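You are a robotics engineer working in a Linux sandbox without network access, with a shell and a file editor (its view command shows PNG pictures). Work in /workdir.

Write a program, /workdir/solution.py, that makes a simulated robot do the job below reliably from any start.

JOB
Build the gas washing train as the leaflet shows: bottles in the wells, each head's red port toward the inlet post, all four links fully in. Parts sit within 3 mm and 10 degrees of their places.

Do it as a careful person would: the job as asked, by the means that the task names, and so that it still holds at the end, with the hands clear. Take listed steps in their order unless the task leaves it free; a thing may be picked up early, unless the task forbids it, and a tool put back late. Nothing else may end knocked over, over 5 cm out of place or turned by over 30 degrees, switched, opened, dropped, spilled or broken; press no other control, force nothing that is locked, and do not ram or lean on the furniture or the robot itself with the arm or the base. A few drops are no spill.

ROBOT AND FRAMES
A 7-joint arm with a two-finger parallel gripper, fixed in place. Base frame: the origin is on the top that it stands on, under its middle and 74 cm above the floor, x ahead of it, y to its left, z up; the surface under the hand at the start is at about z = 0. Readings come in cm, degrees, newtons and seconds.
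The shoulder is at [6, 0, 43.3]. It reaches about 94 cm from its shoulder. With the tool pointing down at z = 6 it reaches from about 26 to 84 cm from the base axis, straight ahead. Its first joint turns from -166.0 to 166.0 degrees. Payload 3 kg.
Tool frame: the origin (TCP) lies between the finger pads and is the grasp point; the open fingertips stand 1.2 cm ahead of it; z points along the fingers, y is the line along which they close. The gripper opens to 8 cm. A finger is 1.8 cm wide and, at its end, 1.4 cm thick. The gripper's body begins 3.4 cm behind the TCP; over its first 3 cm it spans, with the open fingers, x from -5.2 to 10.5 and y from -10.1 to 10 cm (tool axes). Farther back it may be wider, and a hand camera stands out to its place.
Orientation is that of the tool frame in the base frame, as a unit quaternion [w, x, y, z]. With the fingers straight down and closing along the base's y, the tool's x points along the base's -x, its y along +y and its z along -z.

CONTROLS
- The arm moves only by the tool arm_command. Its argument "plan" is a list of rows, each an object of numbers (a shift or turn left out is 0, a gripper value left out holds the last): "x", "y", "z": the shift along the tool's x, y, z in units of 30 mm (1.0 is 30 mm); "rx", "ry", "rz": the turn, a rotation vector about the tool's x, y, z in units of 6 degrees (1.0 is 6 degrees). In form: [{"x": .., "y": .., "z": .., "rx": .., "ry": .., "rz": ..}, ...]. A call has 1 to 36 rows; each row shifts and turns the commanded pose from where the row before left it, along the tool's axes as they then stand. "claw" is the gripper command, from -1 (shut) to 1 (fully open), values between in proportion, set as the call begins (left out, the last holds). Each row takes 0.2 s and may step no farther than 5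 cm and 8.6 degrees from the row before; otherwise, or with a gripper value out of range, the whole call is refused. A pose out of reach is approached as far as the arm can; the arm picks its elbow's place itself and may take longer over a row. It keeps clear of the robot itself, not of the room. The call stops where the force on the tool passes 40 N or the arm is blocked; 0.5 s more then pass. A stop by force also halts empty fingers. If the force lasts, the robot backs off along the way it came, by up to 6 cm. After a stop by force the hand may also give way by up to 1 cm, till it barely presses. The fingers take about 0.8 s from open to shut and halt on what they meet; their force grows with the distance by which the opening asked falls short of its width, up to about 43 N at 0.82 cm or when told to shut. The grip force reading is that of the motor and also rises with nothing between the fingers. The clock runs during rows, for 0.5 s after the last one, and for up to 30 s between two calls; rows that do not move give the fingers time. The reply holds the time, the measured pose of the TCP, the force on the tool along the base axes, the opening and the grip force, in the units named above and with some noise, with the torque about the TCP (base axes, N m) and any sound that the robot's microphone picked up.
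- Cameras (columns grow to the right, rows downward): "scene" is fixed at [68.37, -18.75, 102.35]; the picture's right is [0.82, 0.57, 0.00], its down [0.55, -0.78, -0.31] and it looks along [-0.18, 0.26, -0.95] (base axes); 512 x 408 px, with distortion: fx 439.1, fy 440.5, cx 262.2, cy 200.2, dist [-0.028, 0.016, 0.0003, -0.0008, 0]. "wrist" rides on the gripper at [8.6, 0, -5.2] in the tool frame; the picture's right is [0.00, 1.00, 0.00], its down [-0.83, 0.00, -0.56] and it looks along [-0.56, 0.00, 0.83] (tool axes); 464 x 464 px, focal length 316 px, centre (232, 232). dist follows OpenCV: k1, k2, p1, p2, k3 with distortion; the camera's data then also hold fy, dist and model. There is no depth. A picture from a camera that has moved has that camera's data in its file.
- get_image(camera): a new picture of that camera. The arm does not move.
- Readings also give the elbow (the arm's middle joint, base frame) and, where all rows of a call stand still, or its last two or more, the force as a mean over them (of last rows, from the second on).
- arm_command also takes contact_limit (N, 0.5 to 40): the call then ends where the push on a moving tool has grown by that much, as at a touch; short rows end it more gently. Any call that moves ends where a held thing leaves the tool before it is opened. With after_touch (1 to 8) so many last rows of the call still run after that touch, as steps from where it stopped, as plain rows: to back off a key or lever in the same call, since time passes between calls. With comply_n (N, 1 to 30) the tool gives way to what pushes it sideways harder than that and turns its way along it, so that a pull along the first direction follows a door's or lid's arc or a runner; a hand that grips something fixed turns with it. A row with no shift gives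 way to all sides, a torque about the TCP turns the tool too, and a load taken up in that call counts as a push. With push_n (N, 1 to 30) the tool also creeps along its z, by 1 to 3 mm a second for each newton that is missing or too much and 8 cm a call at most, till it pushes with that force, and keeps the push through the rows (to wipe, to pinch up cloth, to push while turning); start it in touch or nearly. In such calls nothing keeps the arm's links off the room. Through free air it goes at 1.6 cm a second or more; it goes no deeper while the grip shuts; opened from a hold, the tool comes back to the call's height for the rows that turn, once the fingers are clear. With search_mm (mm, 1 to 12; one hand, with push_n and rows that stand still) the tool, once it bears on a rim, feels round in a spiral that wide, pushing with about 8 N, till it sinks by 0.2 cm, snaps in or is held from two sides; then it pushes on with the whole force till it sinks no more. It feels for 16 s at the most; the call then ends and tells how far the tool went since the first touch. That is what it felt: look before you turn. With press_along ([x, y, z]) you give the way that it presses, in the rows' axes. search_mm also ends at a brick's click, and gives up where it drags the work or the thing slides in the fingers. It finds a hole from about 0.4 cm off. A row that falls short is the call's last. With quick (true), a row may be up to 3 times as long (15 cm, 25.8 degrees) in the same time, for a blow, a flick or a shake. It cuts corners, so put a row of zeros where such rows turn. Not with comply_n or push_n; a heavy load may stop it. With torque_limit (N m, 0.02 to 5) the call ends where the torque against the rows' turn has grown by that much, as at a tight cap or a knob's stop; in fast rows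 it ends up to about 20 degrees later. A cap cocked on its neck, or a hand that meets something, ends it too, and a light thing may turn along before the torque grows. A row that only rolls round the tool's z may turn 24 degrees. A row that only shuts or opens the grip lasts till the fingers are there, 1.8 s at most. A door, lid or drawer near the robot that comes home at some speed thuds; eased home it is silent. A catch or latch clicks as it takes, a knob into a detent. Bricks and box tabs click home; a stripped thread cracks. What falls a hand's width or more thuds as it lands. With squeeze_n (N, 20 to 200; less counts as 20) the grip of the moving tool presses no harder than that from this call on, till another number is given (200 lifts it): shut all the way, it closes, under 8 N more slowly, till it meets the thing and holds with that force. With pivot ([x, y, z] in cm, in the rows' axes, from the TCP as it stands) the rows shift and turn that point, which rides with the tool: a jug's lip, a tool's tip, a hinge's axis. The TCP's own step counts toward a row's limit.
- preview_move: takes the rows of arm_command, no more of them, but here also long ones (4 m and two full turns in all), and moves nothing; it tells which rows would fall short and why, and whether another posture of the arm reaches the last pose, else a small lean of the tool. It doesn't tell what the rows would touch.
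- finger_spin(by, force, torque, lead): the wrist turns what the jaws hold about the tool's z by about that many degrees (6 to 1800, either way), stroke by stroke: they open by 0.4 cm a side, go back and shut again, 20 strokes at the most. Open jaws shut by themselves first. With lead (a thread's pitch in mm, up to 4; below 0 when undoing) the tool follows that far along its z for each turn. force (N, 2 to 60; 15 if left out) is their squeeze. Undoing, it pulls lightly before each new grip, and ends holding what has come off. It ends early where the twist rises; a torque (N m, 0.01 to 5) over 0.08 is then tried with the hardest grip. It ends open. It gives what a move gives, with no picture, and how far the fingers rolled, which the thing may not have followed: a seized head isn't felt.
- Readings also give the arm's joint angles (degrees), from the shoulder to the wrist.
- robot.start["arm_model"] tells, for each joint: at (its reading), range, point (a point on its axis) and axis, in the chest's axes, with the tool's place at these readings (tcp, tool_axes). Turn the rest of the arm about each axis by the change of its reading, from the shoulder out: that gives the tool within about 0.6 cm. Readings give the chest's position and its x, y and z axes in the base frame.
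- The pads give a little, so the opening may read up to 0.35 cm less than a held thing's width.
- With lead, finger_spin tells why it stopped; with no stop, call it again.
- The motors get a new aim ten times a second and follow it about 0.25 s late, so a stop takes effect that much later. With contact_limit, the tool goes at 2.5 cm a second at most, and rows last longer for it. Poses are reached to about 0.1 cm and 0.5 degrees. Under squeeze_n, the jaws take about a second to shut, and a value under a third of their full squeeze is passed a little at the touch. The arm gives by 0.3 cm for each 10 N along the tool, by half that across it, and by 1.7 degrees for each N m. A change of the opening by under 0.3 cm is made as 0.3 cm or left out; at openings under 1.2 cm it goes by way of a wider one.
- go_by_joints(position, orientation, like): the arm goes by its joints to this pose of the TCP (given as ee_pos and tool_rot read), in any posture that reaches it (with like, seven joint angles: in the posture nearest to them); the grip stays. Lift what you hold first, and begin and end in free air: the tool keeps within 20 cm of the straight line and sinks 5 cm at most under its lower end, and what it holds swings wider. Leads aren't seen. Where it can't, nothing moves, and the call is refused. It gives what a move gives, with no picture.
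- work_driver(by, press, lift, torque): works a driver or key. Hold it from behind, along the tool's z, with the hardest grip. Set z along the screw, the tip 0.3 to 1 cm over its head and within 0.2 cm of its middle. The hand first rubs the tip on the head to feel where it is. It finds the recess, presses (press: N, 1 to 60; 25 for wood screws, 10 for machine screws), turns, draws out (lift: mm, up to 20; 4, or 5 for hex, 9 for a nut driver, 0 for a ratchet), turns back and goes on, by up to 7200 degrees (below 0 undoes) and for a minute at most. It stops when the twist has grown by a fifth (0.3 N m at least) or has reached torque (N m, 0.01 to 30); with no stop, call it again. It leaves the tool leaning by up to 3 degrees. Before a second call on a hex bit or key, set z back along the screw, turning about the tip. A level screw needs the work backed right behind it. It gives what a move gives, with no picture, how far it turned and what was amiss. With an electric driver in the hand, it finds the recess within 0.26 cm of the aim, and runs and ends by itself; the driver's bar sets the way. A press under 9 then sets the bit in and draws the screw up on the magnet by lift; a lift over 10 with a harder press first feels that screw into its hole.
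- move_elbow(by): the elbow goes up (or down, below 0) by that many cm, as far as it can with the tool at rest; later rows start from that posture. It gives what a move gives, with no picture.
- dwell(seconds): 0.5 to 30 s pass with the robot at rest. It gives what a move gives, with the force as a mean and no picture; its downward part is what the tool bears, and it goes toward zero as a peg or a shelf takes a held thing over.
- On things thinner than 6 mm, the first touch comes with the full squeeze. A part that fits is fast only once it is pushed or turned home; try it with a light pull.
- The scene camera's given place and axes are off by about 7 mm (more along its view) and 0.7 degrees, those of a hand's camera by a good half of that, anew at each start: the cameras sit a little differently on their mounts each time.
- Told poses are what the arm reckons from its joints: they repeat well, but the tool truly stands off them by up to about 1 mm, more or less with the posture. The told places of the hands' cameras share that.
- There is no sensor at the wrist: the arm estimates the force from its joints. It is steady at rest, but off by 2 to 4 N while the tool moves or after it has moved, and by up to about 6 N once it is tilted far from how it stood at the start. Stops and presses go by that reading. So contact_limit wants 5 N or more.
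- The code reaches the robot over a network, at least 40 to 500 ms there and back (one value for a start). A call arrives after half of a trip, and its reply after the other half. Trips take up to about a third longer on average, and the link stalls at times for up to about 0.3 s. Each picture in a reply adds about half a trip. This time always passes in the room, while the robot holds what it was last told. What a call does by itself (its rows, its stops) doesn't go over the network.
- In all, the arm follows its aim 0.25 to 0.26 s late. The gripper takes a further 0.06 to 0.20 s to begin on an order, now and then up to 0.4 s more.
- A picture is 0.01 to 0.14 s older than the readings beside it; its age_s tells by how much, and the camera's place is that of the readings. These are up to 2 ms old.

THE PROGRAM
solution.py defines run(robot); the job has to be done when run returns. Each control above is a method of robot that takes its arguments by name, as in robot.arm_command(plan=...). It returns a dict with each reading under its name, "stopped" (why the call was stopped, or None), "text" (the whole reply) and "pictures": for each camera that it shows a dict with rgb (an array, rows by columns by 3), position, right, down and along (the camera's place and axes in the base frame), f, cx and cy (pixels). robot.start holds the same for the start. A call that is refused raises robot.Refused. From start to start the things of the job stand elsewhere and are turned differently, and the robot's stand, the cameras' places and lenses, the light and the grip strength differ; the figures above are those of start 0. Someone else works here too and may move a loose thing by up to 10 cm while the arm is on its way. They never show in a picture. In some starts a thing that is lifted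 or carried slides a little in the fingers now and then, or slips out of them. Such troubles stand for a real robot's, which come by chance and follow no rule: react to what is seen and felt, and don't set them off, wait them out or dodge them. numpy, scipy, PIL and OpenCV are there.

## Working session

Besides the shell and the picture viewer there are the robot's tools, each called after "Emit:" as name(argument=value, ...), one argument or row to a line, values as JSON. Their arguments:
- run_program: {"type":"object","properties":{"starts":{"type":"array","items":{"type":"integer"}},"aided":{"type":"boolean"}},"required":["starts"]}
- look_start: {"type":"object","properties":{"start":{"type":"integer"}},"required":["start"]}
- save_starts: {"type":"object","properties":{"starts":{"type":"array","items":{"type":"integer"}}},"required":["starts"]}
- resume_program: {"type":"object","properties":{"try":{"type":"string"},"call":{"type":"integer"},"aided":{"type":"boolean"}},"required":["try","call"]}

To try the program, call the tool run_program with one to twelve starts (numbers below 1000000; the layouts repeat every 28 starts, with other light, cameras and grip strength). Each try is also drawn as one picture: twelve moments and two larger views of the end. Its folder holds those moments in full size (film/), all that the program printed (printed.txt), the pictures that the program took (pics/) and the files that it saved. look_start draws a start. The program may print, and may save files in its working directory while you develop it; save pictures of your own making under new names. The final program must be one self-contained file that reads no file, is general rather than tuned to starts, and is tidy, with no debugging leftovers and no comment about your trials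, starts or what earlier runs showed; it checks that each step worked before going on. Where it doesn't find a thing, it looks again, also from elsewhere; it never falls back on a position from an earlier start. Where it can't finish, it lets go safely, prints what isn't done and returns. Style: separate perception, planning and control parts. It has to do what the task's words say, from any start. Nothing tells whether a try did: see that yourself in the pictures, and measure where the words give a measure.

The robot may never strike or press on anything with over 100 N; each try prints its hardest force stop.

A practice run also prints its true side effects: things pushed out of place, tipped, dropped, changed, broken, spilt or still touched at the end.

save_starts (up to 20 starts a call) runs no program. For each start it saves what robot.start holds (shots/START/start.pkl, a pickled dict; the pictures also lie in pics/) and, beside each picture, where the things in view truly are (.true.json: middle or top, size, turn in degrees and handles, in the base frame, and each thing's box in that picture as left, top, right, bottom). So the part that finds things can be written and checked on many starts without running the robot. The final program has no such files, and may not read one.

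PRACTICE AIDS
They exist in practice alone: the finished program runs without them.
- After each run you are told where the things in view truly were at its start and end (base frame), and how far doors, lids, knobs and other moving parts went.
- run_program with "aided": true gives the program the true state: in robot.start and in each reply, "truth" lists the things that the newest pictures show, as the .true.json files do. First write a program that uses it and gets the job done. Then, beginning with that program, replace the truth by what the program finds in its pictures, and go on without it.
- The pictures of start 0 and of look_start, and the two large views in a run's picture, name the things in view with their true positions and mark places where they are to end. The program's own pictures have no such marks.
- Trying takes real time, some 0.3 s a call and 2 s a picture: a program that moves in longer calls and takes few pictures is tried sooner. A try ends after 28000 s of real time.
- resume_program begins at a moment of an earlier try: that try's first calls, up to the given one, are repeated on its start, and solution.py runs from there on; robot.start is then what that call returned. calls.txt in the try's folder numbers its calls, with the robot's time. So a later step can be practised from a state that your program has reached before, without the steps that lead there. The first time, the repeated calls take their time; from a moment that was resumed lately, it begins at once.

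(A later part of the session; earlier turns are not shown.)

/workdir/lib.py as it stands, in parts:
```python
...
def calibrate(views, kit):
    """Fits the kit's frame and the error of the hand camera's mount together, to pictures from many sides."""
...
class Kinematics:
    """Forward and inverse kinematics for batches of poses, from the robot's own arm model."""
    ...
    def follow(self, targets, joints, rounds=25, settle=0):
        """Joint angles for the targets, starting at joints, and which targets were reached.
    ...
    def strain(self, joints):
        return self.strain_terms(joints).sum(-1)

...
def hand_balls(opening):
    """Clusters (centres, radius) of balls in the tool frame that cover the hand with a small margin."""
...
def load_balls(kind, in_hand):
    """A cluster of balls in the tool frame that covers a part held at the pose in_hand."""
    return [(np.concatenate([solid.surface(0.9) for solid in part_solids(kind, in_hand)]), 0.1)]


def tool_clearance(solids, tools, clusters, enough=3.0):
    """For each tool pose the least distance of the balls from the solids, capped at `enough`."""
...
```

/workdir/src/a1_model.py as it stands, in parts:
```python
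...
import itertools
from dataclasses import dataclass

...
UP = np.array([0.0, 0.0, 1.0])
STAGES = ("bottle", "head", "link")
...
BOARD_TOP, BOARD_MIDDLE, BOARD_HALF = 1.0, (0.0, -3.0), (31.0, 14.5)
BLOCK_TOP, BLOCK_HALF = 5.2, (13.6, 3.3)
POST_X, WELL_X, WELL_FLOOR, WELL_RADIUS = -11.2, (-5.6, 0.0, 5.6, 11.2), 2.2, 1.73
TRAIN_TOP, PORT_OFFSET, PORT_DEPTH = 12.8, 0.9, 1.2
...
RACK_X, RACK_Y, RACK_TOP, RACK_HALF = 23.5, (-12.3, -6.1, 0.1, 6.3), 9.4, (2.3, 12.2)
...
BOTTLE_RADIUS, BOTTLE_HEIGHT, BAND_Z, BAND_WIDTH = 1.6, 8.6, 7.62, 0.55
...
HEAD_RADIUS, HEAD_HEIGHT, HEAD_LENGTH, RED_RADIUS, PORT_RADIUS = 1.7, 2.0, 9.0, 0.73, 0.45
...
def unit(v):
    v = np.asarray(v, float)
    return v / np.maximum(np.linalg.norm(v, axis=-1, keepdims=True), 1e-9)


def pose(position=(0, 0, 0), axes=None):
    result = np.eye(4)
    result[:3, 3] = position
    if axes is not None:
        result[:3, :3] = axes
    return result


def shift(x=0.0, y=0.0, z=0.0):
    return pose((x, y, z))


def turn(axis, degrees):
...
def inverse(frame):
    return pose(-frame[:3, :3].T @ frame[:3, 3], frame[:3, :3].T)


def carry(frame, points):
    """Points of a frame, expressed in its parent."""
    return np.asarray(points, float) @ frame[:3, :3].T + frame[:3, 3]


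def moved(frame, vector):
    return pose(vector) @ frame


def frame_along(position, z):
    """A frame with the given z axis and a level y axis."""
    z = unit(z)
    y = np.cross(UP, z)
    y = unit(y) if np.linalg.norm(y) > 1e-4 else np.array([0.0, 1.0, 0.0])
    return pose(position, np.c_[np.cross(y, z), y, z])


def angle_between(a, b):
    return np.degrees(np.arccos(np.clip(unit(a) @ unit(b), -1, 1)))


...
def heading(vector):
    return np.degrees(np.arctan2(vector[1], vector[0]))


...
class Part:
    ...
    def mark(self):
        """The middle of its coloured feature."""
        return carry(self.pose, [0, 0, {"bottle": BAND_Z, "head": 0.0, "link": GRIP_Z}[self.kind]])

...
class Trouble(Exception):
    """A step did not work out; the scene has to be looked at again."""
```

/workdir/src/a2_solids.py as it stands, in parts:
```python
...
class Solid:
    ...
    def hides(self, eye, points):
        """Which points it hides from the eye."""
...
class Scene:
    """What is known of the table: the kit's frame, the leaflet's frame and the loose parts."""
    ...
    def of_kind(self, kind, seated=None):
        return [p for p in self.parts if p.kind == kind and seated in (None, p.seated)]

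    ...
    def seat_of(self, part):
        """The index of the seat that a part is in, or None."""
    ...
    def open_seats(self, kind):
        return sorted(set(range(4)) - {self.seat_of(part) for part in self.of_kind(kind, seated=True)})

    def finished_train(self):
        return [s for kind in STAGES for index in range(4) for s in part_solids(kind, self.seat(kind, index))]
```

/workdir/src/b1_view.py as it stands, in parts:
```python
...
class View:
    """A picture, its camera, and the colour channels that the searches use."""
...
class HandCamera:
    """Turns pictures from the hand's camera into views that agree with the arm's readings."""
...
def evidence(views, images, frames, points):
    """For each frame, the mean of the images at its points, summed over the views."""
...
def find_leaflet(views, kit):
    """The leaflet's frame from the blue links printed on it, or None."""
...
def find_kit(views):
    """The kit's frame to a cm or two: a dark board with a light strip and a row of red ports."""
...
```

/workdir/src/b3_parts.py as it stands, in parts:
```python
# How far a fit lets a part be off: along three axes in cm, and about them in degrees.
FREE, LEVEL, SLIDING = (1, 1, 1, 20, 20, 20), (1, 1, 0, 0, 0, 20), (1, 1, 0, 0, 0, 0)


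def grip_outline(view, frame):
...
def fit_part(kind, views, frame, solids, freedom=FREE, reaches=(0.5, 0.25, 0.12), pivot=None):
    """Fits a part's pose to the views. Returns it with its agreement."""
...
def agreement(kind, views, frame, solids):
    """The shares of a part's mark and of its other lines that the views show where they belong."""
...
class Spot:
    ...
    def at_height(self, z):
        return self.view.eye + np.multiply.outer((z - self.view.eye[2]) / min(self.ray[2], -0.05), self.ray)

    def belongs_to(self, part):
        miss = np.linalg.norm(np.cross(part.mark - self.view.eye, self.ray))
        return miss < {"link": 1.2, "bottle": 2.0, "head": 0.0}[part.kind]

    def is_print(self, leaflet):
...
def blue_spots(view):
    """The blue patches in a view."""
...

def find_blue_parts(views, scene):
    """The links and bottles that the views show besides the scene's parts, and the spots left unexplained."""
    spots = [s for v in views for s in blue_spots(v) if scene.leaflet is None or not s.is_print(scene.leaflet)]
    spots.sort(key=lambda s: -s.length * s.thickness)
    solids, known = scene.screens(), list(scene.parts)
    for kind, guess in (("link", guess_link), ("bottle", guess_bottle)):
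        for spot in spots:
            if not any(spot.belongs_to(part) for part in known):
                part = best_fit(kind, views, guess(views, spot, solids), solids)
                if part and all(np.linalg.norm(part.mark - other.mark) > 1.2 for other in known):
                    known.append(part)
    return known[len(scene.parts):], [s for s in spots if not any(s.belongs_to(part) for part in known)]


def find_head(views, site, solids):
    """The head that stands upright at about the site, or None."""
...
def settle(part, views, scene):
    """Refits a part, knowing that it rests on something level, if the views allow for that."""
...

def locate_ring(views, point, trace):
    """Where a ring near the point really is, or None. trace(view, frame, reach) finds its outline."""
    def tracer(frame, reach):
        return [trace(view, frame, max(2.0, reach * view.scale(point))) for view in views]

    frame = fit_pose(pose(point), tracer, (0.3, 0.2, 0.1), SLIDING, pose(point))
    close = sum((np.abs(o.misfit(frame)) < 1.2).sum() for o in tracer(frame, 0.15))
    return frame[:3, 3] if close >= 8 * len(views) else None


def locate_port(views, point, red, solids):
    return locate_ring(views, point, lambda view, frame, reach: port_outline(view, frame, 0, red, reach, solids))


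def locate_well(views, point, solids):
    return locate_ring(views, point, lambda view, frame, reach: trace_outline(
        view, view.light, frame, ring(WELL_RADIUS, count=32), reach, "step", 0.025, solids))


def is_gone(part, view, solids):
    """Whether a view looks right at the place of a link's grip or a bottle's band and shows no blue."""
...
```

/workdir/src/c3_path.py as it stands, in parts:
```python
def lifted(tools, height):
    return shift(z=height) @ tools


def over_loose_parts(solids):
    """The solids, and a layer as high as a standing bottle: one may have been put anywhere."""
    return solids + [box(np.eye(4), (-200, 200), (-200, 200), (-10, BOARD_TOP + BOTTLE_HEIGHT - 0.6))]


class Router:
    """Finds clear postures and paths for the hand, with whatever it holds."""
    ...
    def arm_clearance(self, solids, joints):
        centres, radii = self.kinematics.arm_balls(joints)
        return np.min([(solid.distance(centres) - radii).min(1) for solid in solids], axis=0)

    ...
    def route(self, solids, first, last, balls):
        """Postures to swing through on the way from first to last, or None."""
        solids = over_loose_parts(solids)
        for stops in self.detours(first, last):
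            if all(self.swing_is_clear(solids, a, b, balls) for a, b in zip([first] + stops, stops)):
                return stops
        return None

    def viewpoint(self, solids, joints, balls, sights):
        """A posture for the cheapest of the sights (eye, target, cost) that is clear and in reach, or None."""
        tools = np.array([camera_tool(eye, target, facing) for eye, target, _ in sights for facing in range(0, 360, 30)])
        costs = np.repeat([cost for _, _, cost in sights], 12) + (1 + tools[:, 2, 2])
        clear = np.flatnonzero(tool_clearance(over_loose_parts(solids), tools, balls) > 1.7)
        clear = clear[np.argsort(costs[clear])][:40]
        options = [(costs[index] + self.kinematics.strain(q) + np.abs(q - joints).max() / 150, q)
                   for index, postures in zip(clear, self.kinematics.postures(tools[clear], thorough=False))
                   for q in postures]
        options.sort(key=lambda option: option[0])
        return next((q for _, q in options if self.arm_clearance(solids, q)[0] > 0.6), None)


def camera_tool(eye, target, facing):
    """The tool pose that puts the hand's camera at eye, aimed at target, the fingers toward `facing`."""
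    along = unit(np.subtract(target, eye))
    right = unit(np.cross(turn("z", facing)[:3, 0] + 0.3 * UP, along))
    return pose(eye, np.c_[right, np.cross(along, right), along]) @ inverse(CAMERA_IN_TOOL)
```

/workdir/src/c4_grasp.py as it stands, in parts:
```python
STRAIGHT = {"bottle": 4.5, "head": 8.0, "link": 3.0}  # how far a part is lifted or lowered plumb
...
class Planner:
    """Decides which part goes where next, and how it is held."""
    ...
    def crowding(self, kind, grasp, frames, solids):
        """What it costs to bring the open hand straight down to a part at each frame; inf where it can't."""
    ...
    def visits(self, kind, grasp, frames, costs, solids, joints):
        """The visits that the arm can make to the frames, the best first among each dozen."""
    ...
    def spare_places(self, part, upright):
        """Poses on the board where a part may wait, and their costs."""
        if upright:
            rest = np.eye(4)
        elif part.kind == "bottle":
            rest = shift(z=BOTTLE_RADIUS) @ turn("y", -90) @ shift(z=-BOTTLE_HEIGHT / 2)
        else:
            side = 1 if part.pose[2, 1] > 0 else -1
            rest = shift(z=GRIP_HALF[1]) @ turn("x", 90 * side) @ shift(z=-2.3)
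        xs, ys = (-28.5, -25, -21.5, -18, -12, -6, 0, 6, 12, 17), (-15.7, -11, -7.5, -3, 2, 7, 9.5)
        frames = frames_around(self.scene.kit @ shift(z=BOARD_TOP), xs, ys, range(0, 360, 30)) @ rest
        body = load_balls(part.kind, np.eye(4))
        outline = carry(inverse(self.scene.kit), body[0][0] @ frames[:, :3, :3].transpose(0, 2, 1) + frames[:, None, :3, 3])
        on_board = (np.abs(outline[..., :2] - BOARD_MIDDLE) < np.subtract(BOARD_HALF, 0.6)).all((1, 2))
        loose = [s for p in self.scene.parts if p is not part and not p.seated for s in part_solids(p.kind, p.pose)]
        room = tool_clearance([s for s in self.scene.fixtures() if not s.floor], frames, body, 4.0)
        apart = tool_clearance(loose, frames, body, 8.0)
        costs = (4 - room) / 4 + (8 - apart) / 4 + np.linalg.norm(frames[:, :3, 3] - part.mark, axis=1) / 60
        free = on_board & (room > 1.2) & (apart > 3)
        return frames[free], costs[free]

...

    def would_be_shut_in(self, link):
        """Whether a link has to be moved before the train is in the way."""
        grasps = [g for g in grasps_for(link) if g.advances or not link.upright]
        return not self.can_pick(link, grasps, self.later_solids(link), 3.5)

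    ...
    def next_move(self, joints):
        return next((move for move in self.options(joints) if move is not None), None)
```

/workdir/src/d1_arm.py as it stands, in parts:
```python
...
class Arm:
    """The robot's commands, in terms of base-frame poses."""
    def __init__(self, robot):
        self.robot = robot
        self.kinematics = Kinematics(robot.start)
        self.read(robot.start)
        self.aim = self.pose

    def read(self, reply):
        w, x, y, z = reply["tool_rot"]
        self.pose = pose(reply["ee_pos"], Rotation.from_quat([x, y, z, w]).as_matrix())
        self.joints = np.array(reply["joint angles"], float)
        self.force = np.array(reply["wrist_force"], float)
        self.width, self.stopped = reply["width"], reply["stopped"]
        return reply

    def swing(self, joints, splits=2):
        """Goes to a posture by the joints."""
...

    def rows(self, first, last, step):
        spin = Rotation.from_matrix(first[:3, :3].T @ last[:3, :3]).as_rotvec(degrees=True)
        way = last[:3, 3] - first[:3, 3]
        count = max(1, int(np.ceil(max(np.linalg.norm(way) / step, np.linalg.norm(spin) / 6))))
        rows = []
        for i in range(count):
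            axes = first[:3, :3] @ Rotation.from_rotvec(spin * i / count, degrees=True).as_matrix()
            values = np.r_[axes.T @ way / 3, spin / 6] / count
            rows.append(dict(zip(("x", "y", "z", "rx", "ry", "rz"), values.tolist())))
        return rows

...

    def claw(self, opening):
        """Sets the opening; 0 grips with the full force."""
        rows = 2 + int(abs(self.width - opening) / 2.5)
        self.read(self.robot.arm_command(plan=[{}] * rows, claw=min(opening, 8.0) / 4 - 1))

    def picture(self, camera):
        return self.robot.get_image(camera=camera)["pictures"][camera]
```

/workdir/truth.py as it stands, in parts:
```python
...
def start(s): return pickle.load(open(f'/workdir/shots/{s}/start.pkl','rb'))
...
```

```bash
cd /workdir && cat > src/d2_look.py <<'E'

# Where the hand's camera stands and what it aims at, in the kit's frame; for some, the way the fingers face.
OVERVIEW = (((-20, -6, 43), (-28, -4, 0)), ((-4, -12, 43), (-5, -5, 0)), ((15, -10, 43), (17, -5, 0)))
CALIBRATION = (((0, -22, 25), (-2, -6, 4), 90), ((-6, -7, 27), (-7, -7, 5), 180), ((-10, -7, 27), (-8, -7, 5), 0))
SURVEY = (((-22, -20, 40), (-27, -18, 0)), ((-24, 6, 40), (-26, 9, 0)), ((-3, 8, 40), (-3, 14, 0)),
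          ((13, 2, 32), (14, 4, 3)), ((24, 14, 38), (27, 12, 0)), ((27, 0, 34), (25, 0, 0)),
          ((22, -22, 36), (27, -17, 0)))
OUTSKIRTS = tuple(((x * 0.8, y * 0.8, 45), (x, y, 0)) for x, y in (
    (-42, -12), (-42, 12), (-25, 26), (25, 24), (40, 10), (40, -14), (14, -28), (-14, -28)))
AUDIT = (((-9, -17, 29), (-4, 0, 12)), ((3, -7, 33), (1, 0, 12)), ((14, -17, 29), (6, 0, 12)))


class Lookout:
    """Takes the hand's camera round and keeps the scene up to date."""

    def __init__(self, arm, scene):
        self.arm, self.scene = arm, scene
        self.camera = HandCamera(arm.robot.start["pictures"]["wrist"], arm.pose)
        self.evidence = {}  # for each part, the views taken since it last moved
        self.studied = []  # points that close-ups were taken of
        self.lost_near = None

    def look(self):
        return self.camera.view(self.arm.picture("wrist"), self.arm.pose[:3, 3], self.arm.width)

    def look_from(self, sights, facings=range(0, 360, 30)):
        """A list with the view from the best of the sights (eye, target, cost); empty if none can be had."""
        solids, balls = self.scene.solids(), hand_balls(self.arm.width)
        for joints in itertools.islice(self.arm.router.viewpoints(solids, self.arm.joints, balls, sights, facings), 4):
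            if self.arm.travel(solids, joints, balls):
                return [self.look()]
        return []

    def tour(self, kit, stations):
        views = []
        for eye, target, *facing in stations:
            eye, target = carry(kit, eye), carry(kit, target)
            outward = unit(eye * [1, 1, 0])
            sights = [(eye + a * outward + b * UP, target, (abs(a) + b) / 8) for a, b in (
                (0, 0), (-6, 0), (6, 0), (0, 5), (-13, 0))]
            facings = [heading(kit[:3, 0]) + f + d for f in facing for d in (0, -30, 30)] or range(0, 360, 30)
            views += self.look_from(sights, facings)
        return views

    def close_ups(self, point):
        """Views of a point from three sides."""
        views, screens = [], self.scene.screens()
        self.studied.append(point)
        for bearing in heading(point) + np.array([180, 60, -60]):
            eyes = [(point + distance * (turn("z", bearing + aside) @ turn("y", slant))[:3, 2],
                     abs(aside) / 50 + abs(slant - 35) / 25 + (distance - 21) / 6)
                    for aside in (0, -40, 40) for slant in (35, 18) for distance in (21, 27)]
            views += self.look_from([(eye, point, cost + 3 * any(s.hides(eye, point) for s in screens))
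                                     for eye, cost in eyes])
        return views

    def find_bench(self):
        """Finds the kit, the error of the camera's mount and the leaflet. Returns the views taken."""
        scene = self.scene
        views = [View(self.arm.picture("scene"))]
        for bearing in (0, 50, -50, 90, -90, 0):
            score, kit = find_kit(views)
            if score > 0.3:
                views = self.tour(kit, OVERVIEW)
                score, kit = find_kit(views)
            if score > 0.3:
                scene.kit = kit
                views += self.tour(kit, CALIBRATION + SURVEY)
                scene.kit, self.camera.error = calibrate(views, kit)
            if scene.kit is not None:
                scene.leaflet = find_leaflet(views, scene.kit)
                return views
            views = self.tour(turn("z", bearing), (((35, -15, 55), (45, -22, 0)), ((35, 15, 55), (45, 22, 0)),
                                                   ((52, 0, 55), (72, 0, 0))))
            views.append(View(self.arm.picture("scene")))
        raise Trouble("the kit was not found")

    def forget(self, part):
        self.scene.parts.remove(part)
        self.evidence.pop(part, None)
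        self.lost_near = part.mark

    def register(self, views):
        """Adds the parts that the views show to the scene. Returns them and the blue spots left unexplained."""
        scene = self.scene
        for part in scene.parts[:]:
            if part not in self.evidence or self.evidence[part] is not views:
                if sum(is_gone(part, view, scene.screens()) for view in views) > 1:
                    self.forget(part)
        sites = [site for site in scene.head_sites()
                 if all(np.linalg.norm(head.mark - site[:3, 3]) > 2 for head in scene.of_kind("head"))]
        heads = [find_head(views, site, scene.screens()) for site in sites] if len(scene.of_kind("head")) < 4 else []
        found = [head for head in heads if head is not None]
        scene.parts += found
        blue, spots = find_blue_parts(views, scene)
        for part in blue:
            settle(part, views, scene)
        scene.parts += blue
        for part in found + blue:
            part.seated, self.evidence[part] = scene.seat_of(part) is not None, views
        return found + blue, spots

    def is_news(self, point):
        return self.scene.is_near(point) and all(np.linalg.norm(point - seen) > 3.5 for seen in self.studied)

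    def take_stock(self, views, stations):
        """Looks on until all parts are known. Parts that lie, and unclear spots, get close-ups."""
        scene, stations, self.studied = self.scene, list(stations), []
        while True:
            found, spots = self.register(views)
            lying = [part for part in found if not part.upright and self.is_news(part.mark)]
            leads = [point for point in (spot.at_height(2.5) for spot in spots) if self.is_news(point)]
            if lying:
                for part in lying:
                    self.forget(part)
                    views += self.close_ups(part.mark)
            elif not scene.missing():
                return
            elif leads and len(self.studied) < 6:
                views += self.close_ups(leads[0])
            elif stations:
                views += self.tour(scene.kit, stations[:3])
                del stations[:3]
            else:
                return

    def survey(self):
        """Brings the scene up to date after something has changed, starting where it happened."""
        kit, stations = self.scene.kit, OVERVIEW + SURVEY + AUDIT[::2]
        if self.lost_near is not None:
            stations = sorted(stations, key=lambda s: np.linalg.norm((carry(kit, s[1]) - self.lost_near)[:2]))
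        self.take_stock(self.tour(kit, stations[:3]), [*stations[3:], *OUTSKIRTS])

    def check_surroundings(self, view, point, held=None):
        """Raises Trouble if the view shows that something has been moved near the point."""
        scene = self.scene
        for part in scene.parts:
            if part is not held and not part.seated and is_gone(part, view, scene.screens()):
                self.forget(part)
                raise Trouble(f"a {part.kind} is no longer where it was")
        for spot in strange_spots(view, scene):
            places = spot.at_height(np.array([2.5, BOARD_TOP + BAND_Z]))
            if np.linalg.norm((places - point)[:, :2], axis=1).min() < 13 and self.is_news(places[0]):
                self.lost_near = places[0]
                self.studied.append(places[0])
                raise Trouble("something unknown is in the way")

    def confirm(self, part, view):
        """Refines a part's pose with a new view. Raises Trouble if the part isn't there."""
        screens = self.scene.screens(without=[part])
        frame, (mark, _) = fit_part(part.kind, [view], part.pose, screens, LEVEL)
        if mark < 0.3 or np.linalg.norm(Part(part.kind, frame).mark - part.mark) > 0.6:
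            self.forget(part)
            raise Trouble(f"a {part.kind} is not where it should be")
        if part.level:
            part.pose = frame
        else:
            self.evidence[part] = self.evidence[part] + [view]
            part.pose = fit_part(part.kind, self.evidence[part], part.pose, screens, FREE, (0.25, 0.12))[0]

    def find_seat(self, move, view):
        """The pose that a part has to end in, from where the view shows the well, the bottle or the ports."""
        scene, kind, frame = self.scene, move.part.kind, move.place.frame
        screens = scene.screens(without=[move.part])
        index = scene.seat_of(Part(kind, frame))
        if kind == "bottle":
            rim = moved(frame, (BLOCK_TOP - WELL_FLOOR) * UP)[:3, 3]
            seen = locate_well([view], rim, screens)
            return frame if seen is None or np.linalg.norm(seen - rim) > 0.3 else moved(frame, seen - rim)
        if kind == "head":
            bottle = scene.seated_at("bottle", index)
            self.confirm(bottle, view)
            return moved(frame, (bottle.pose[:3, 3] - frame[:3, 3]) * [1, 1, 0])
        ports = []
        for place, red in ((index - 1, False), (index, True)):
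            top = scene.seated_at("head", place).pose if place >= 0 else scene.kit @ shift(POST_X, 0, TRAIN_TOP)
            port = carry(top, (-PORT_OFFSET if red else PORT_OFFSET, 0, 0))
            seen = locate_port([view], port, red, screens)
            ports.append(port if seen is None or np.linalg.norm(seen - port) > 0.35 else seen)
        line = (ports[1] - ports[0]) * np.sign((ports[1] - ports[0]) @ frame[:3, 0])
        return shift(*np.mean(ports, 0)[:2], frame[2, 3]) @ turn("z", heading(line))

    def audit(self):
        """Looks at the finished train; forgets the parts that aren't in their seats."""
        views = self.tour(self.scene.kit, AUDIT)
        for part in self.scene.parts[:]:
            frame, (mark, _) = fit_part(part.kind, views, part.pose, self.scene.screens(without=[part]), SNUG)
            seen = Part(part.kind, frame)
            if mark < 0.3 or self.scene.seat_of(seen) is None or abs(seen.mark[2] - part.mark[2]) > 0.25:
                self.forget(part)
E
cat > src/d3_work.py <<'E'


ENTRY = {"bottle": BLOCK_TOP - WELL_FLOOR, "head": 1.3, "link": PORT_DEPTH}  # how deep a part goes into its seat


class Builder:
    """Carries the moves out and checks each step."""

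    def __init__(self, robot):
        self.arm, self.scene = Arm(robot), Scene()
        self.lookout = Lookout(self.arm, self.scene)
        self.planner = Planner(self.arm.router, self.scene)
        self.held, self.grasp = None, None

    def glide(self, *tools):
        """Moves through free air, along straight lines."""
        if not self.arm.line(*[(tool, 2.0) for tool in tools]):
            self.check_hold()
            raise Trouble(f"a move was stopped: {self.arm.stopped}")

    def check_hold(self):
        """Raises Trouble if the part has left the fingers."""
        if self.held is not None and abs(self.arm.width - self.grasp.width + 0.05) > 0.45:
            part, self.held = self.held, None
            part.pose = self.arm.pose @ inverse(self.grasp.hold)
            self.lookout.forget(part)
            raise Trouble(f"the {part.kind} is not in the fingers")

    def hover(self, visit, grasp):
        """Brings the hand over a place."""
        balls = hand_balls(grasp.opening) + (load_balls(self.held.kind, inverse(grasp.hold)) if self.held else [])
        try:
            if not self.arm.travel(self.scene.solids(without=[self.held]), visit.joints, balls):
                raise Trouble("no clear way was found")
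        finally:
            self.check_hold()
        return self.arm.aim

    def pick(self, move):
        arm, part, grasp = self.arm, move.part, move.grasp
        part.moves += 1
        hold = inverse(part.pose) @ move.pick.frame @ grasp.hold
        arm.claw(grasp.opening)
        top = self.hover(move.pick, grasp)
        view = self.lookout.look()
        self.lookout.confirm(part, view)
        self.lookout.check_surroundings(view, part.mark)
        self.glide(lifted(part.pose @ hold, STRAIGHT[part.kind]), lifted(part.pose @ hold, 3.5))
        self.lookout.confirm(part, self.lookout.look())
        tool = part.pose @ hold
        self.glide(lifted(tool, 3.0))
        if not arm.line((tool, 0.5), contact_limit=7):
            if arm.pose[2, 3] - tool[2, 3] > 0.35:
                self.lookout.forget(part)
                raise Trouble(f"the fingers met something above the {part.kind}")
            self.glide(lifted(arm.pose, 0.1))
        arm.claw(0)
        turned = inverse(move.pick.frame) @ (tool @ inverse(grasp.hold)) @ inverse(tool @ inverse(grasp.hold)) @ move.pick.frame
        self.held, self.grasp = part, replace(grasp, hold=grasp.hold @ inverse(tool) @ arm.pose)
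        self.check_hold()
        self.glide(lifted(arm.aim, STRAIGHT[part.kind]), top)
        self.check_hold()

    def look_at_load(self):
        """Measures how the part sits in the fingers. Returns the view."""
        view, part = self.lookout.look(), self.held
        frame = fit_held(part.kind, view, view.tool @ inverse(self.grasp.hold))
        if frame is not None:
            self.grasp = replace(self.grasp, hold=inverse(frame) @ view.tool)
        part.pose = view.tool @ inverse(self.grasp.hold)
        return view

    def tool_for(self, frame):
        """The tool's pose that puts the held part at a frame."""
        return frame @ self.grasp.hold

    def push_home(self, goal):
        """Lowers the held part into its seat. Tells whether it is all the way in."""
        arm, tool = self.arm, self.tool_for(goal)
        for feel in (True, False):
            arm.line((moved(arm.aim, (tool[2, 3] - 0.7 - arm.aim[2, 3]) * UP), 0.5), contact_limit=8)
            self.check_hold()
            if arm.pose[2, 3] - tool[2, 3] < 0.3:
                return True
            if feel:
                arm.feel_for_hole()
        return False

    def seat(self, move):
        """Puts the held part into the train."""
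        kind = move.part.kind
        top = self.hover(move.place, self.grasp)
        for _ in range(3):
            view = self.look_at_load()
            self.lookout.check_surroundings(view, move.place.frame[:3, 3], move.part)
            goal = self.lookout.find_seat(move, view)
            if kind == "head":  # its dip tube is off the middle and goes in first
                entry = self.tool_for(goal @ shift(x=0.6))
                self.glide(lifted(entry, STRAIGHT[kind]))
                if not self.arm.line((lifted(entry, 5.0), 0.5), contact_limit=7):
                    self.glide(lifted(entry, STRAIGHT[kind]), top)
                    continue
            else:
                self.glide(lifted(self.tool_for(goal), STRAIGHT[kind]))
            self.glide(lifted(self.tool_for(goal), ENTRY[kind] + 1.2))
            self.look_at_load()
            self.glide(lifted(self.tool_for(goal), ENTRY[kind] + 0.7))
            if self.push_home(goal):
                return self.release(goal, top)
            self.glide(lifted(self.arm.aim, STRAIGHT[kind] - ENTRY[kind]), top)
        raise Trouble(f"the {kind} did not go in")

    def park(self, visit):
        """Sets the held part down at a spare place."""
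        top = self.hover(visit, self.grasp)
        self.lookout.check_surroundings(self.look_at_load(), visit.frame[:3, 3], self.held)
        self.glide(lifted(self.tool_for(visit.frame), STRAIGHT[self.held.kind]))
        self.look_at_load()
        tool = self.tool_for(visit.frame)
        self.glide(lifted(tool, STRAIGHT[self.held.kind] - 1.5))
        self.arm.line((lifted(tool, 0.5), 0.5), (lifted(tool, -0.15), 0.1), contact_limit=6)
        self.check_hold()
        if self.arm.pose[2, 3] - tool[2, 3] > 0.4:
            raise Trouble("something is in the way at the spare place")
        self.release(visit.frame, top)

    def release(self, frame, top):
        """Lets go of the part, backs off and checks that it stays where it was put."""
        part, self.held = self.held, None
        part.pose, part.level = frame, True
        self.arm.claw(self.grasp.opening)
        self.glide(lifted(self.arm.aim, STRAIGHT[part.kind]), top)
        self.lookout.confirm(part, self.lookout.look())
        part.seated = self.scene.seat_of(part) is not None
        if part.kind == "bottle" and not part.upright:
            part.pose = frame_along(part.pose[:3, 3], part.pose[:3, 2])

    def rise(self):
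        """Takes the hand up, out from among the parts."""
        balls = hand_balls(self.arm.width)
        if self.held is not None:
            balls += load_balls(self.held.kind, inverse(self.grasp.hold))
        for tool in self.planner.escape(self.arm.pose, self.arm.joints, balls, self.held):
            self.arm.line((tool, 1.5))

    def make_safe(self):
        """Empties the hand, if need be at a spare place, and takes it up."""
        for _ in range(3):
            try:
                if self.held is None:
                    break
                self.rise()
                visit = self.planner.refuge(self.held, self.grasp, self.arm.joints)
                if visit is not None:
                    self.park(visit)
            except Trouble as trouble:
                print(f"{trouble}; trying again")
        if self.held is not None:
            self.arm.line((lifted(self.arm.aim, -25), 0.5), contact_limit=6)
            self.lookout.forget(self.held)
            self.held = None
        if self.arm.shut:
            self.arm.claw(self.grasp.opening)
        self.rise()

    def step(self):
        """Makes the next move. Tells whether the job is done."""
        if not any(self.scene.open_seats(kind) for kind in STAGES):
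            self.lookout.audit()
            if any(self.scene.open_seats(kind) for kind in STAGES):
                raise Trouble("the train is not as it should be")
            return True
        move = self.planner.next_move(self.arm.joints)
        if move is None:
            for part in self.scene.parts[:]:
                if not part.seated:
                    self.lookout.forget(part)
            raise Trouble("no way was found to go on")
        self.pick(move)
        if move.seats:
            self.seat(move)
        else:
            self.park(move.place)
        return False

    def build(self):
        """Works until the job is done or too much has gone wrong. Tells whether it is done."""
        for _ in range(MOST_TROUBLES):
            try:
                if self.scene.kit is None:
                    self.lookout.take_stock(self.lookout.find_bench(), OUTSKIRTS)
                else:
                    self.lookout.survey()
                while not self.step():
                    pass
                return True
            except Trouble as trouble:
                print(f"{trouble}; looking again")
                self.make_safe()
        return False


MOST_TROUBLES = 4


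def run(robot):
    builder = Builder(robot)
    if builder.build():
        print("The gas washing train is built.")
    elif builder.scene.kit is None:
        print("Nothing is done: the kit was not found.")
    else:
        print("Not done:", ", ".join(f"{kind} {index + 1}" for kind in STAGES for index in builder.scene.open_seats(kind)))
E
python3 - <<'E'
def sub(f,a,b):
    s=open(f).read(); assert s.count(a)==1,(f,a,s.count(a)); open(f,'w').write(s.replace(a,b))
sub('src/d3_work.py','''        turned = inverse(move.pick.frame) @ (tool @ inverse(grasp.hold)) @ inverse(tool @ inverse(grasp.hold)) @ move.pick.frame
''','')
sub('src/a1_model.py','from dataclasses import dataclass','from dataclasses import dataclass, replace')
sub('src/a2_solids.py','''    def finished_train(self):''','''    def seated_at(self, kind, index):
        return next(part for part in self.of_kind(kind, seated=True) if self.seat_of(part) == index)

    def head_sites(self):
        """Where a head can stand: in the rack, or on a bottle in a well."""
        rack = [self.kit @ shift(RACK_X, y, RACK_TOP + HEAD_HEIGHT) for y in RACK_Y]
        return rack + [self.seat("head", index) for index in range(4)]

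    def missing(self):
        return [kind for kind in STAGES if len(self.of_kind(kind)) < 4]

    def is_near(self, point):
        """Whether a point is on or round the board, where a part may be."""
        return (np.abs(carry(inverse(self.kit), point)[:2] - BOARD_MIDDLE) < np.add(BOARD_HALF, 20)).all()

    def finished_train(self):''')
sub('src/b3_parts.py','''FREE, LEVEL, SLIDING = (1, 1, 1, 20, 20, 20), (1, 1, 0, 0, 0, 20), (1, 1, 0, 0, 0, 0)
''','''FREE, LEVEL, SLIDING = (1, 1, 1, 20, 20, 20), (1, 1, 0, 0, 0, 20), (1, 1, 0, 0, 0, 0)
SNUG, IN_FINGERS = (0.3, 0.3, 0.3, 2, 2, 5), (0.15, 0.03, 0.15, 0, 1.5, 0)
''')
sub('src/b3_parts.py','''def find_blue_parts(views, scene):
    """The links and bottles that the views show besides the scene's parts, and the spots left unexplained."""
    spots = [s for v in views for s in blue_spots(v) if scene.leaflet is None or not s.is_print(scene.leaflet)]
    spots.sort(key=lambda s: -s.length * s.thickness)
''','''def strange_spots(view, scene):
    """The blue patches in a view that neither the known parts nor the leaflet account for."""
    spots = [spot for spot in blue_spots(view) if not any(spot.belongs_to(part) for part in scene.parts)]
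    return [spot for spot in spots if scene.leaflet is None or not spot.is_print(scene.leaflet)]


def find_blue_parts(views, scene):
    """The links and bottles that the views show besides the scene's parts, and the spots left unexplained."""
    spots = sorted((s for v in views for s in strange_spots(v, scene)), key=lambda s: -s.length * s.thickness)
''')
sub('src/b3_parts.py','''def locate_ring(''','''def fit_held(kind, view, frame):
    """The pose of a part that the fingers hold at about the frame, or None."""
    frame, (mark, _) = fit_part(kind, [view], frame, [], IN_FINGERS, (0.5, 0.25, 0.12), view.tool)
    return frame if mark > 0.3 else None


def locate_ring(''')
s=open('src/c3_path.py').read()
a=s.index('    def viewpoint('); b=s.index('def camera_tool')
s=s[:a]+'''    def viewpoints(self, solids, joints, balls, sights, facings):
        """Postures for those of the sights (eye, target, cost) that are clear and in reach, the best first."""
        tools = np.array([camera_tool(eye, target, facing) for eye, target, _ in sights for facing in facings])
        costs = np.repeat([cost for _, _, cost in sights], len(facings)) + (1 + tools[:, 2, 2])
        clear = np.flatnonzero(tool_clearance(over_loose_parts(solids), tools, balls) > 1.7)
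        clear = clear[np.argsort(costs[clear])]
        for first in range(0, len(clear), 36):
            batch = clear[first:first + 36]
            options = [(costs[index] + self.kinematics.strain(q) + np.abs(q - joints).max() / 150, q)
                       for index, postures in zip(batch, self.kinematics.postures(tools[batch], thorough=False))
                       for q in postures]
            options.sort(key=lambda option: option[0])
            yield from (q for _, q in options if self.arm_clearance(solids, q)[0] > 0.6)


'''+s[b:]
open('src/c3_path.py','w').write(s)
sub('src/d1_arm.py','''        self.kinematics = Kinematics(robot.start)
        self.read(robot.start)
        self.aim = self.pose
''','''        self.kinematics = Kinematics(robot.start)
        self.router = Router(self.kinematics)
        self.read(robot.start)
        self.aim, self.shut = self.pose, False
''')
sub('src/d1_arm.py','''    def rows(self,''','''    def travel(self, solids, joints, balls):
        """Goes to a posture on a clear way. Tells whether there is one."""
        stops = self.router.route(solids, self.joints, joints, balls)
        for stop in stops or ():
            self.swing(stop)
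        return stops is not None

    def rows(self,''')
sub('src/d1_arm.py','''    def claw(self, opening):
        """Sets the opening; 0 grips with the full force."""
''','''    def feel_for_hole(self):
        """Feels round in a small spiral, pushing down lightly, till the held part sinks in."""
        down = (-self.pose[2, :3]).tolist()
        self.read(self.robot.arm_command(plan=[{}] * 5, push_n=8, search_mm=4, press_along=down))
        self.aim = pose(self.pose[:3, 3], self.aim[:3, :3])

    def claw(self, opening):
        """Sets the opening; 0 grips with the full force."""
        self.shut = opening == 0
''')
sub('src/c4_grasp.py','''    def would_be_shut_in(''','''    def refuge(self, part, grasp, joints):
        """The visit to a place where a part that is held can be put for now, or None."""
        solids = self.scene.solids(without=[part])
        for upright in (True, False):
            goals, costs = self.spare_places(part, upright)
            if len(goals):
                costs = costs + self.crowding(part.kind, grasp, goals, solids)
                visit = next(self.visits(part.kind, grasp, goals, costs, solids, joints), None)
                if visit is not None:
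                    return visit
        return None

    def escape(self, tool, joints, balls, held):
        """Tool poses that lead up from a pose until the hand is above all loose parts."""
        solids, path = over_loose_parts(self.scene.solids(without=[held])), []
        outward = unit((tool[:3, 3] - self.kinematics.shoulder) * [1, 1, 0])
        while tool_clearance(solids, tool, balls)[0] < 1.3 and len(path) < 8:
            steps = np.array([moved(tool, 2.5 * UP + drift * outward) for drift in (0, 2, -2)])
            postures, reached = self.kinematics.follow(steps, np.tile(joints, (3, 1)))
            if not reached.any():
                break
            tool, joints = steps[reached.argmax()], postures[reached.argmax()]
            path.append(tool)
        return path

    def would_be_shut_in(''')
sub('src/c4_grasp.py','''        """Poses on the board where a part may wait, and their costs."""
''','''        """Poses on the board or in the rack where a part may wait, and their costs."""
        if part.kind == "head":
            others = [head.mark for head in self.scene.of_kind("head") if head is not part]
            frames = [site @ turn("z", yaw) for site in self.scene.head_sites()[:4] for yaw in range(0, 360, 30)
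                      if all(np.linalg.norm(site[:3, 3] - other) > 2 for other in others)]
            return np.array(frames), np.zeros(len(frames))
''')
E
cat > dev.py <<'E'

# ---- development logging
import pickle as _pk, time as _tm, traceback as _tb
np.set_printoptions(precision=2,suppress=True,linewidth=200)
_L={'views':[],'events':[],'scenes':[]}; _out=open('dev.txt','w'); _B={}
def _log(*a): print('%6.1f'%_B.get('t',0),'#%d'%_B.get('n',0),*a,file=_out,flush=True)
def _kit(p): return (inverse(_B['b'].scene.kit)@p) if _B['b'].scene.kit is not None else p
def _d(p): q=_kit(p); return '(%.2f %.2f %.2f t%.1f y%.1f)'%(*q[:3,3],angle_between(q[:3,2],UP),heading(q[:3,0]))
def _wrap(cls,name,before=None,after=None):
    f=getattr(cls,name) if cls else globals()[name]
    def g(*a,**k):
        if before: before(*a,**k)
        r=f(*a,**k)
        if after: after(r,*a,**k)
        return r
    if cls: setattr(cls,name,g)
    else: globals()[name]=g
def _read(r,self,reply):
    _B['t']=reply['time_s']; _B['n']=_B.get('n',-1)+1
    if reply.get('stopped'): _log('  stop:',reply['stopped'][:90],'F',reply['wrist_force'],'w',reply['width'])
_wrap(Arm,'read',after=_read)
_pic=Arm.picture
def _picture(self,camera):
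    r=self.robot.get_image(camera=camera); _B['n']+=1; _B['truth']=r.get('truth'); return r['pictures'][camera]
Arm.picture=_picture
def _view(v,self,picture,position,opening):
    v.index=len(_L['views']); _L['views'].append((dict(picture),np.array(position),opening,_B.get('truth')))
_wrap(HandCamera,'view',after=_view)
_MID={'link':2.25,'bottle':4.3,'head':-4.5}; _NM={'link':'tube link','bottle':'gas washing bottle','head':'bottle head'}
def _err(kind,frame):
    T=[t for t in (_B.get('truth') or []) if t['name']==_NM[kind]]
    if not T: return ''
    c=carry(frame,[0,0,_MID[kind]]); t=min(T,key=lambda t:np.linalg.norm(c-t['centre']))
    return 'ERR%s tt%s'%(c-t['centre'],t['tilt'])
def _stock(r,self,*a):
    _log('STOCK',len(_L['views']),'views; missing',self.scene.missing())
    for p in self.scene.parts:
        if not p.seated: _log('   ',p.kind,_d(p.pose),'level' if p.level else '')
_wrap(Lookout,'take_stock',after=_stock)
def _next0(self,j): _L['scenes'].append(_pk.dumps((self.scene.kit,self.scene.leaflet,[(p.kind,p.pose,p.level,p.seated,p.moves) for p in self.scene.parts],j))); _B['c']=_tm.process_time()
def _next(m,self,j):
    if m is None: return _log('MOVE none')
    ln=lambda v: angle_between((v.frame@m.grasp.hold)[:3,2],-UP)
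    _log('MOVE %d'%(len(_L['scenes'])-1),m.part.kind,_d(m.part.pose),'SEAT' if m.seats else 'PARK',_d(m.place.frame),'w%.1f lean %.0f/%.0f cost %.1f %.1f %.1f cpu %.0f'%(m.grasp.width,ln(m.pick),ln(m.place),m.grasp.cost,m.pick.cost,m.place.cost,_tm.process_time()-_B['c']))
_wrap(Planner,'next_move',_next0,_next)
_conf=Lookout.confirm
def _confirm(self,part,view):
    f,sh=fit_part(part.kind,[view],part.pose,self.scene.screens(without=[part]),LEVEL); old=part.mark
    _L['events'].append(('confirm',view.index,part.kind,part.pose,f))
    _log('  confirm v%d'%view.index,part.kind,sh,'d',Part(part.kind,f).mark-old,_d(f),_err(part.kind,f))
    return _conf(self,part,view)
Lookout.confirm=_confirm
def _held(r,kind,view,frame):
    _L['events'].append(('held',view.index,kind,frame,r))
    if r is None: return _log('  held v%d NONE'%view.index)
    a,b=inverse(view.tool)@frame,inverse(view.tool)@r; m=b@inverse(a)
    _log('  held v%d'%view.index,agreement(kind,[view],r,[]),'d',m[:3,3],'rot',Rotation.from_matrix(m[:3,:3]).as_rotvec(degrees=True),_err(kind,r),'w',_B['b'].arm.width)
_wrap(None,'fit_held',after=_held)
_wrap(Lookout,'find_seat',after=lambda r,self,move,view:_log('  seat at',_d(r)))
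_wrap(None,'locate_ring',after=lambda r,views,point,trace:_log('   ring',None if r is None else r-point))
_wrap(Builder,'push_home',after=lambda r,self,goal:_log('  home',r,'off',self.arm.pose[:3,3]-self.tool_for(goal)[:3,3],'F',self.arm.force))
_wrap(Arm,'feel_for_hole',after=lambda r,self:_log('  FEEL',self.pose[:3,3]))
_wrap(Lookout,'forget',before=lambda self,p:_log('  forget',p.kind,_d(p.pose)))
_ti=Trouble.__init__
def _trouble(self,*a): _log('TROUBLE',*a); Exception.__init__(self,*a)
Trouble.__init__=_trouble
_wrap(Builder,'build',before=lambda self:_B.update(b=self))
_run=run
def run(robot):
    try: _run(robot)
    except Exception: _log(_tb.format_exc()); print(_tb.format_exc()[-600:])
    finally:
        b=_B['b']; _L['error']=b.lookout.camera.error; _L['kit']=b.scene.kit; _L['leaflet']=b.scene.leaflet; _L['mount']=b.lookout.camera.mount
        _L['start']={k:v for k,v in robot.start.items() if k!='pictures'}
        _pk.dump(_L,open('log.pkl','wb')); _log('END cpu %.0f'%_tm.process_time())
E
python3 build.py dev.py && python3 -c "import lib"
```

```text
(no output)
```

Emit:
run_program(
  starts=[3,4],
  aided=true,
)

```text
start 3: the program ran to its end; ended at 448 s after 337 calls; force stops 0; side effects: none; picture: runs/011_start3/film.png
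truly, at the start (base frame, cm): gas washing bottle middle [40.6, -8.9, 5.3], turned -144.0 degrees; bottle head middle [59.7, -57.7, 6.9], turned -20.0 degrees; tube link middle [33.5, -27.3, 3.3], turned -135.0 degrees; gas washing bottle middle [32.8, -17.3, 5.3], turned -140.0 degrees; bottle head middle [64.1, -53.3, 6.9], turned -85.0 degrees; tube link middle [40.4, -38.7, 3.3], turned -45.0 degrees; gas washing bottle middle [21.4, -23.4, 5.3], turned 23.0 degrees; bottle head middle [68.4, -48.9, 6.9], turned -30.0 degrees; tube link middle [52.7, -44.5, 3.3], turned 6.0 degrees; gas washing bottle middle [26.9, -19.5, 5.3], turned -45.0 degrees; bottle head middle [72.8, -44.5, 6.9], turned -65.0 degrees; tube link middle [59.5, -27.3, 3.3], turned 58.0 degrees; bottle block middle [51.4, -32.0, 6.9], turned -45.0 degrees; gas train kit board middle [49.6, -34.5, 4.7], turned -45.0 degrees; gas train leaflet middle [75.2, -14.7, 13.3], turned -62.0 degrees
truly, at the end (base frame, cm): gas washing bottle middle [59.7, -40.3, 6.5], turned 119.0 degrees; bottle head middle [47.9, -28.5, 8.3], turned -44.0 degrees; tube link middle [49.9, -30.5, 13.9], turned -46.0 degrees; gas washing bottle middle [51.8, -32.4, 6.5], turned -159.0 degrees; bottle head middle [55.8, -36.4, 8.3], turned -45.0 degrees; tube link middle [53.9, -34.4, 13.9], turned -45.0 degrees; gas washing bottle middle [47.8, -28.4, 6.5], turned 21.0 degrees; bottle head middle [59.8, -40.3, 8.3], turned -45.0 degrees; tube link middle [44.0, -14.7, 3.3], turned 45.0 degrees; gas washing bottle middle [55.8, -36.4, 6.5], turned -38.0 degrees; bottle head middle [51.8, -32.4, 8.3], turned -44.0 degrees; tube link middle [57.7, -38.3, 13.9], turned 135.0 degrees; bottle block middle [51.4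, -32.0, 6.9], turned -45.0 degrees; gas train kit board middle [49.6, -34.5, 4.7], turned -45.0 degrees; gas train leaflet middle [75.2, -14.7, 13.3], turned -62.0 degrees
something unknown is in the way; looking again
something unknown is in the way; looking again
something unknown is in the way; looking again
something unknown is in the way; looking again
Not done: link 1

start 4: the program ran to its end; ended at 342 s after 239 calls; force stops 0; side effects: none; picture: runs/011_start4/film.png
truly, at the start (base frame, cm): gas washing bottle middle [35.2, 12.5, 5.3], turned 106.0 degrees; bottle head middle [83.0, -3.6, 6.9], turned 25.0 degrees; tube link middle [43.3, -5.5, 3.3], turned -135.0 degrees; gas washing bottle middle [40.7, 19.6, 5.3], turned -70.0 degrees; bottle head middle [83.0, 2.6, 6.9], turned -40.0 degrees; tube link middle [59.4, 1.4, 3.3], turned -154.0 degrees; gas washing bottle middle [41.0, 12.9, 5.3], turned 107.0 degrees; bottle head middle [83.0, 8.8, 6.9], turned 15.0 degrees; tube link middle [66.9, -0.4, 3.3], turned -126.0 degrees; gas washing bottle middle [32.8, 0.2, 5.3], turned 0.0 degrees; bottle head middle [83.0, 15.0, 6.9], turned -20.0 degrees; tube link middle [67.8, 19.2, 3.3], turned -157.0 degrees
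truly, at the end (base frame, cm): gas washing bottle middle [53.9, 8.7, 6.5], turned 70.0 degrees; bottle head middle [83.0, -3.6, 6.9], turned 25.0 degrees; tube link middle [43.3, -5.5, 3.3], turned -135.0 degrees; gas washing bottle middle [70.7, 8.7, 6.5], turned -64.0 degrees; bottle head middle [83.0, 2.6, 6.9], turned -40.0 degrees; tube link middle [53.5, 1.1, 3.3], turned -90.0 degrees; gas washing bottle middle [65.0, 8.7, 6.5], turned 145.0 degrees; bottle head middle [83.0, 8.8, 6.9], turned 15.0 degrees; tube link middle [66.9, -0.4, 3.3], turned -126.0 degrees; gas washing bottle middle [34.6, 1.1, 5.3], turned 10.0 degrees; bottle head middle [83.0, 15.0, 6.9], turned -20.0 degrees; tube link middle [71.3, 18.2, 3.3], turned -150.0 degrees; bottle block middle [59.0, 8.7, 6.9], turned 0.0 degrees; gas train kit board middle [59.5, 5.7, 4.7], turned 0.0 degrees
the arm refused a move: it found no way there; nothing moved; looking again
the arm refused a move: it found no way there; nothing moved; looking again
the arm refused a move: it found no way there; nothing moved; looking again
the arm refused a move: it found no way there; nothing moved; looking again
Not done: bottle 2, head 1, head 2, head 3, head 4, link 1, link 2, link 3, link 4
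```

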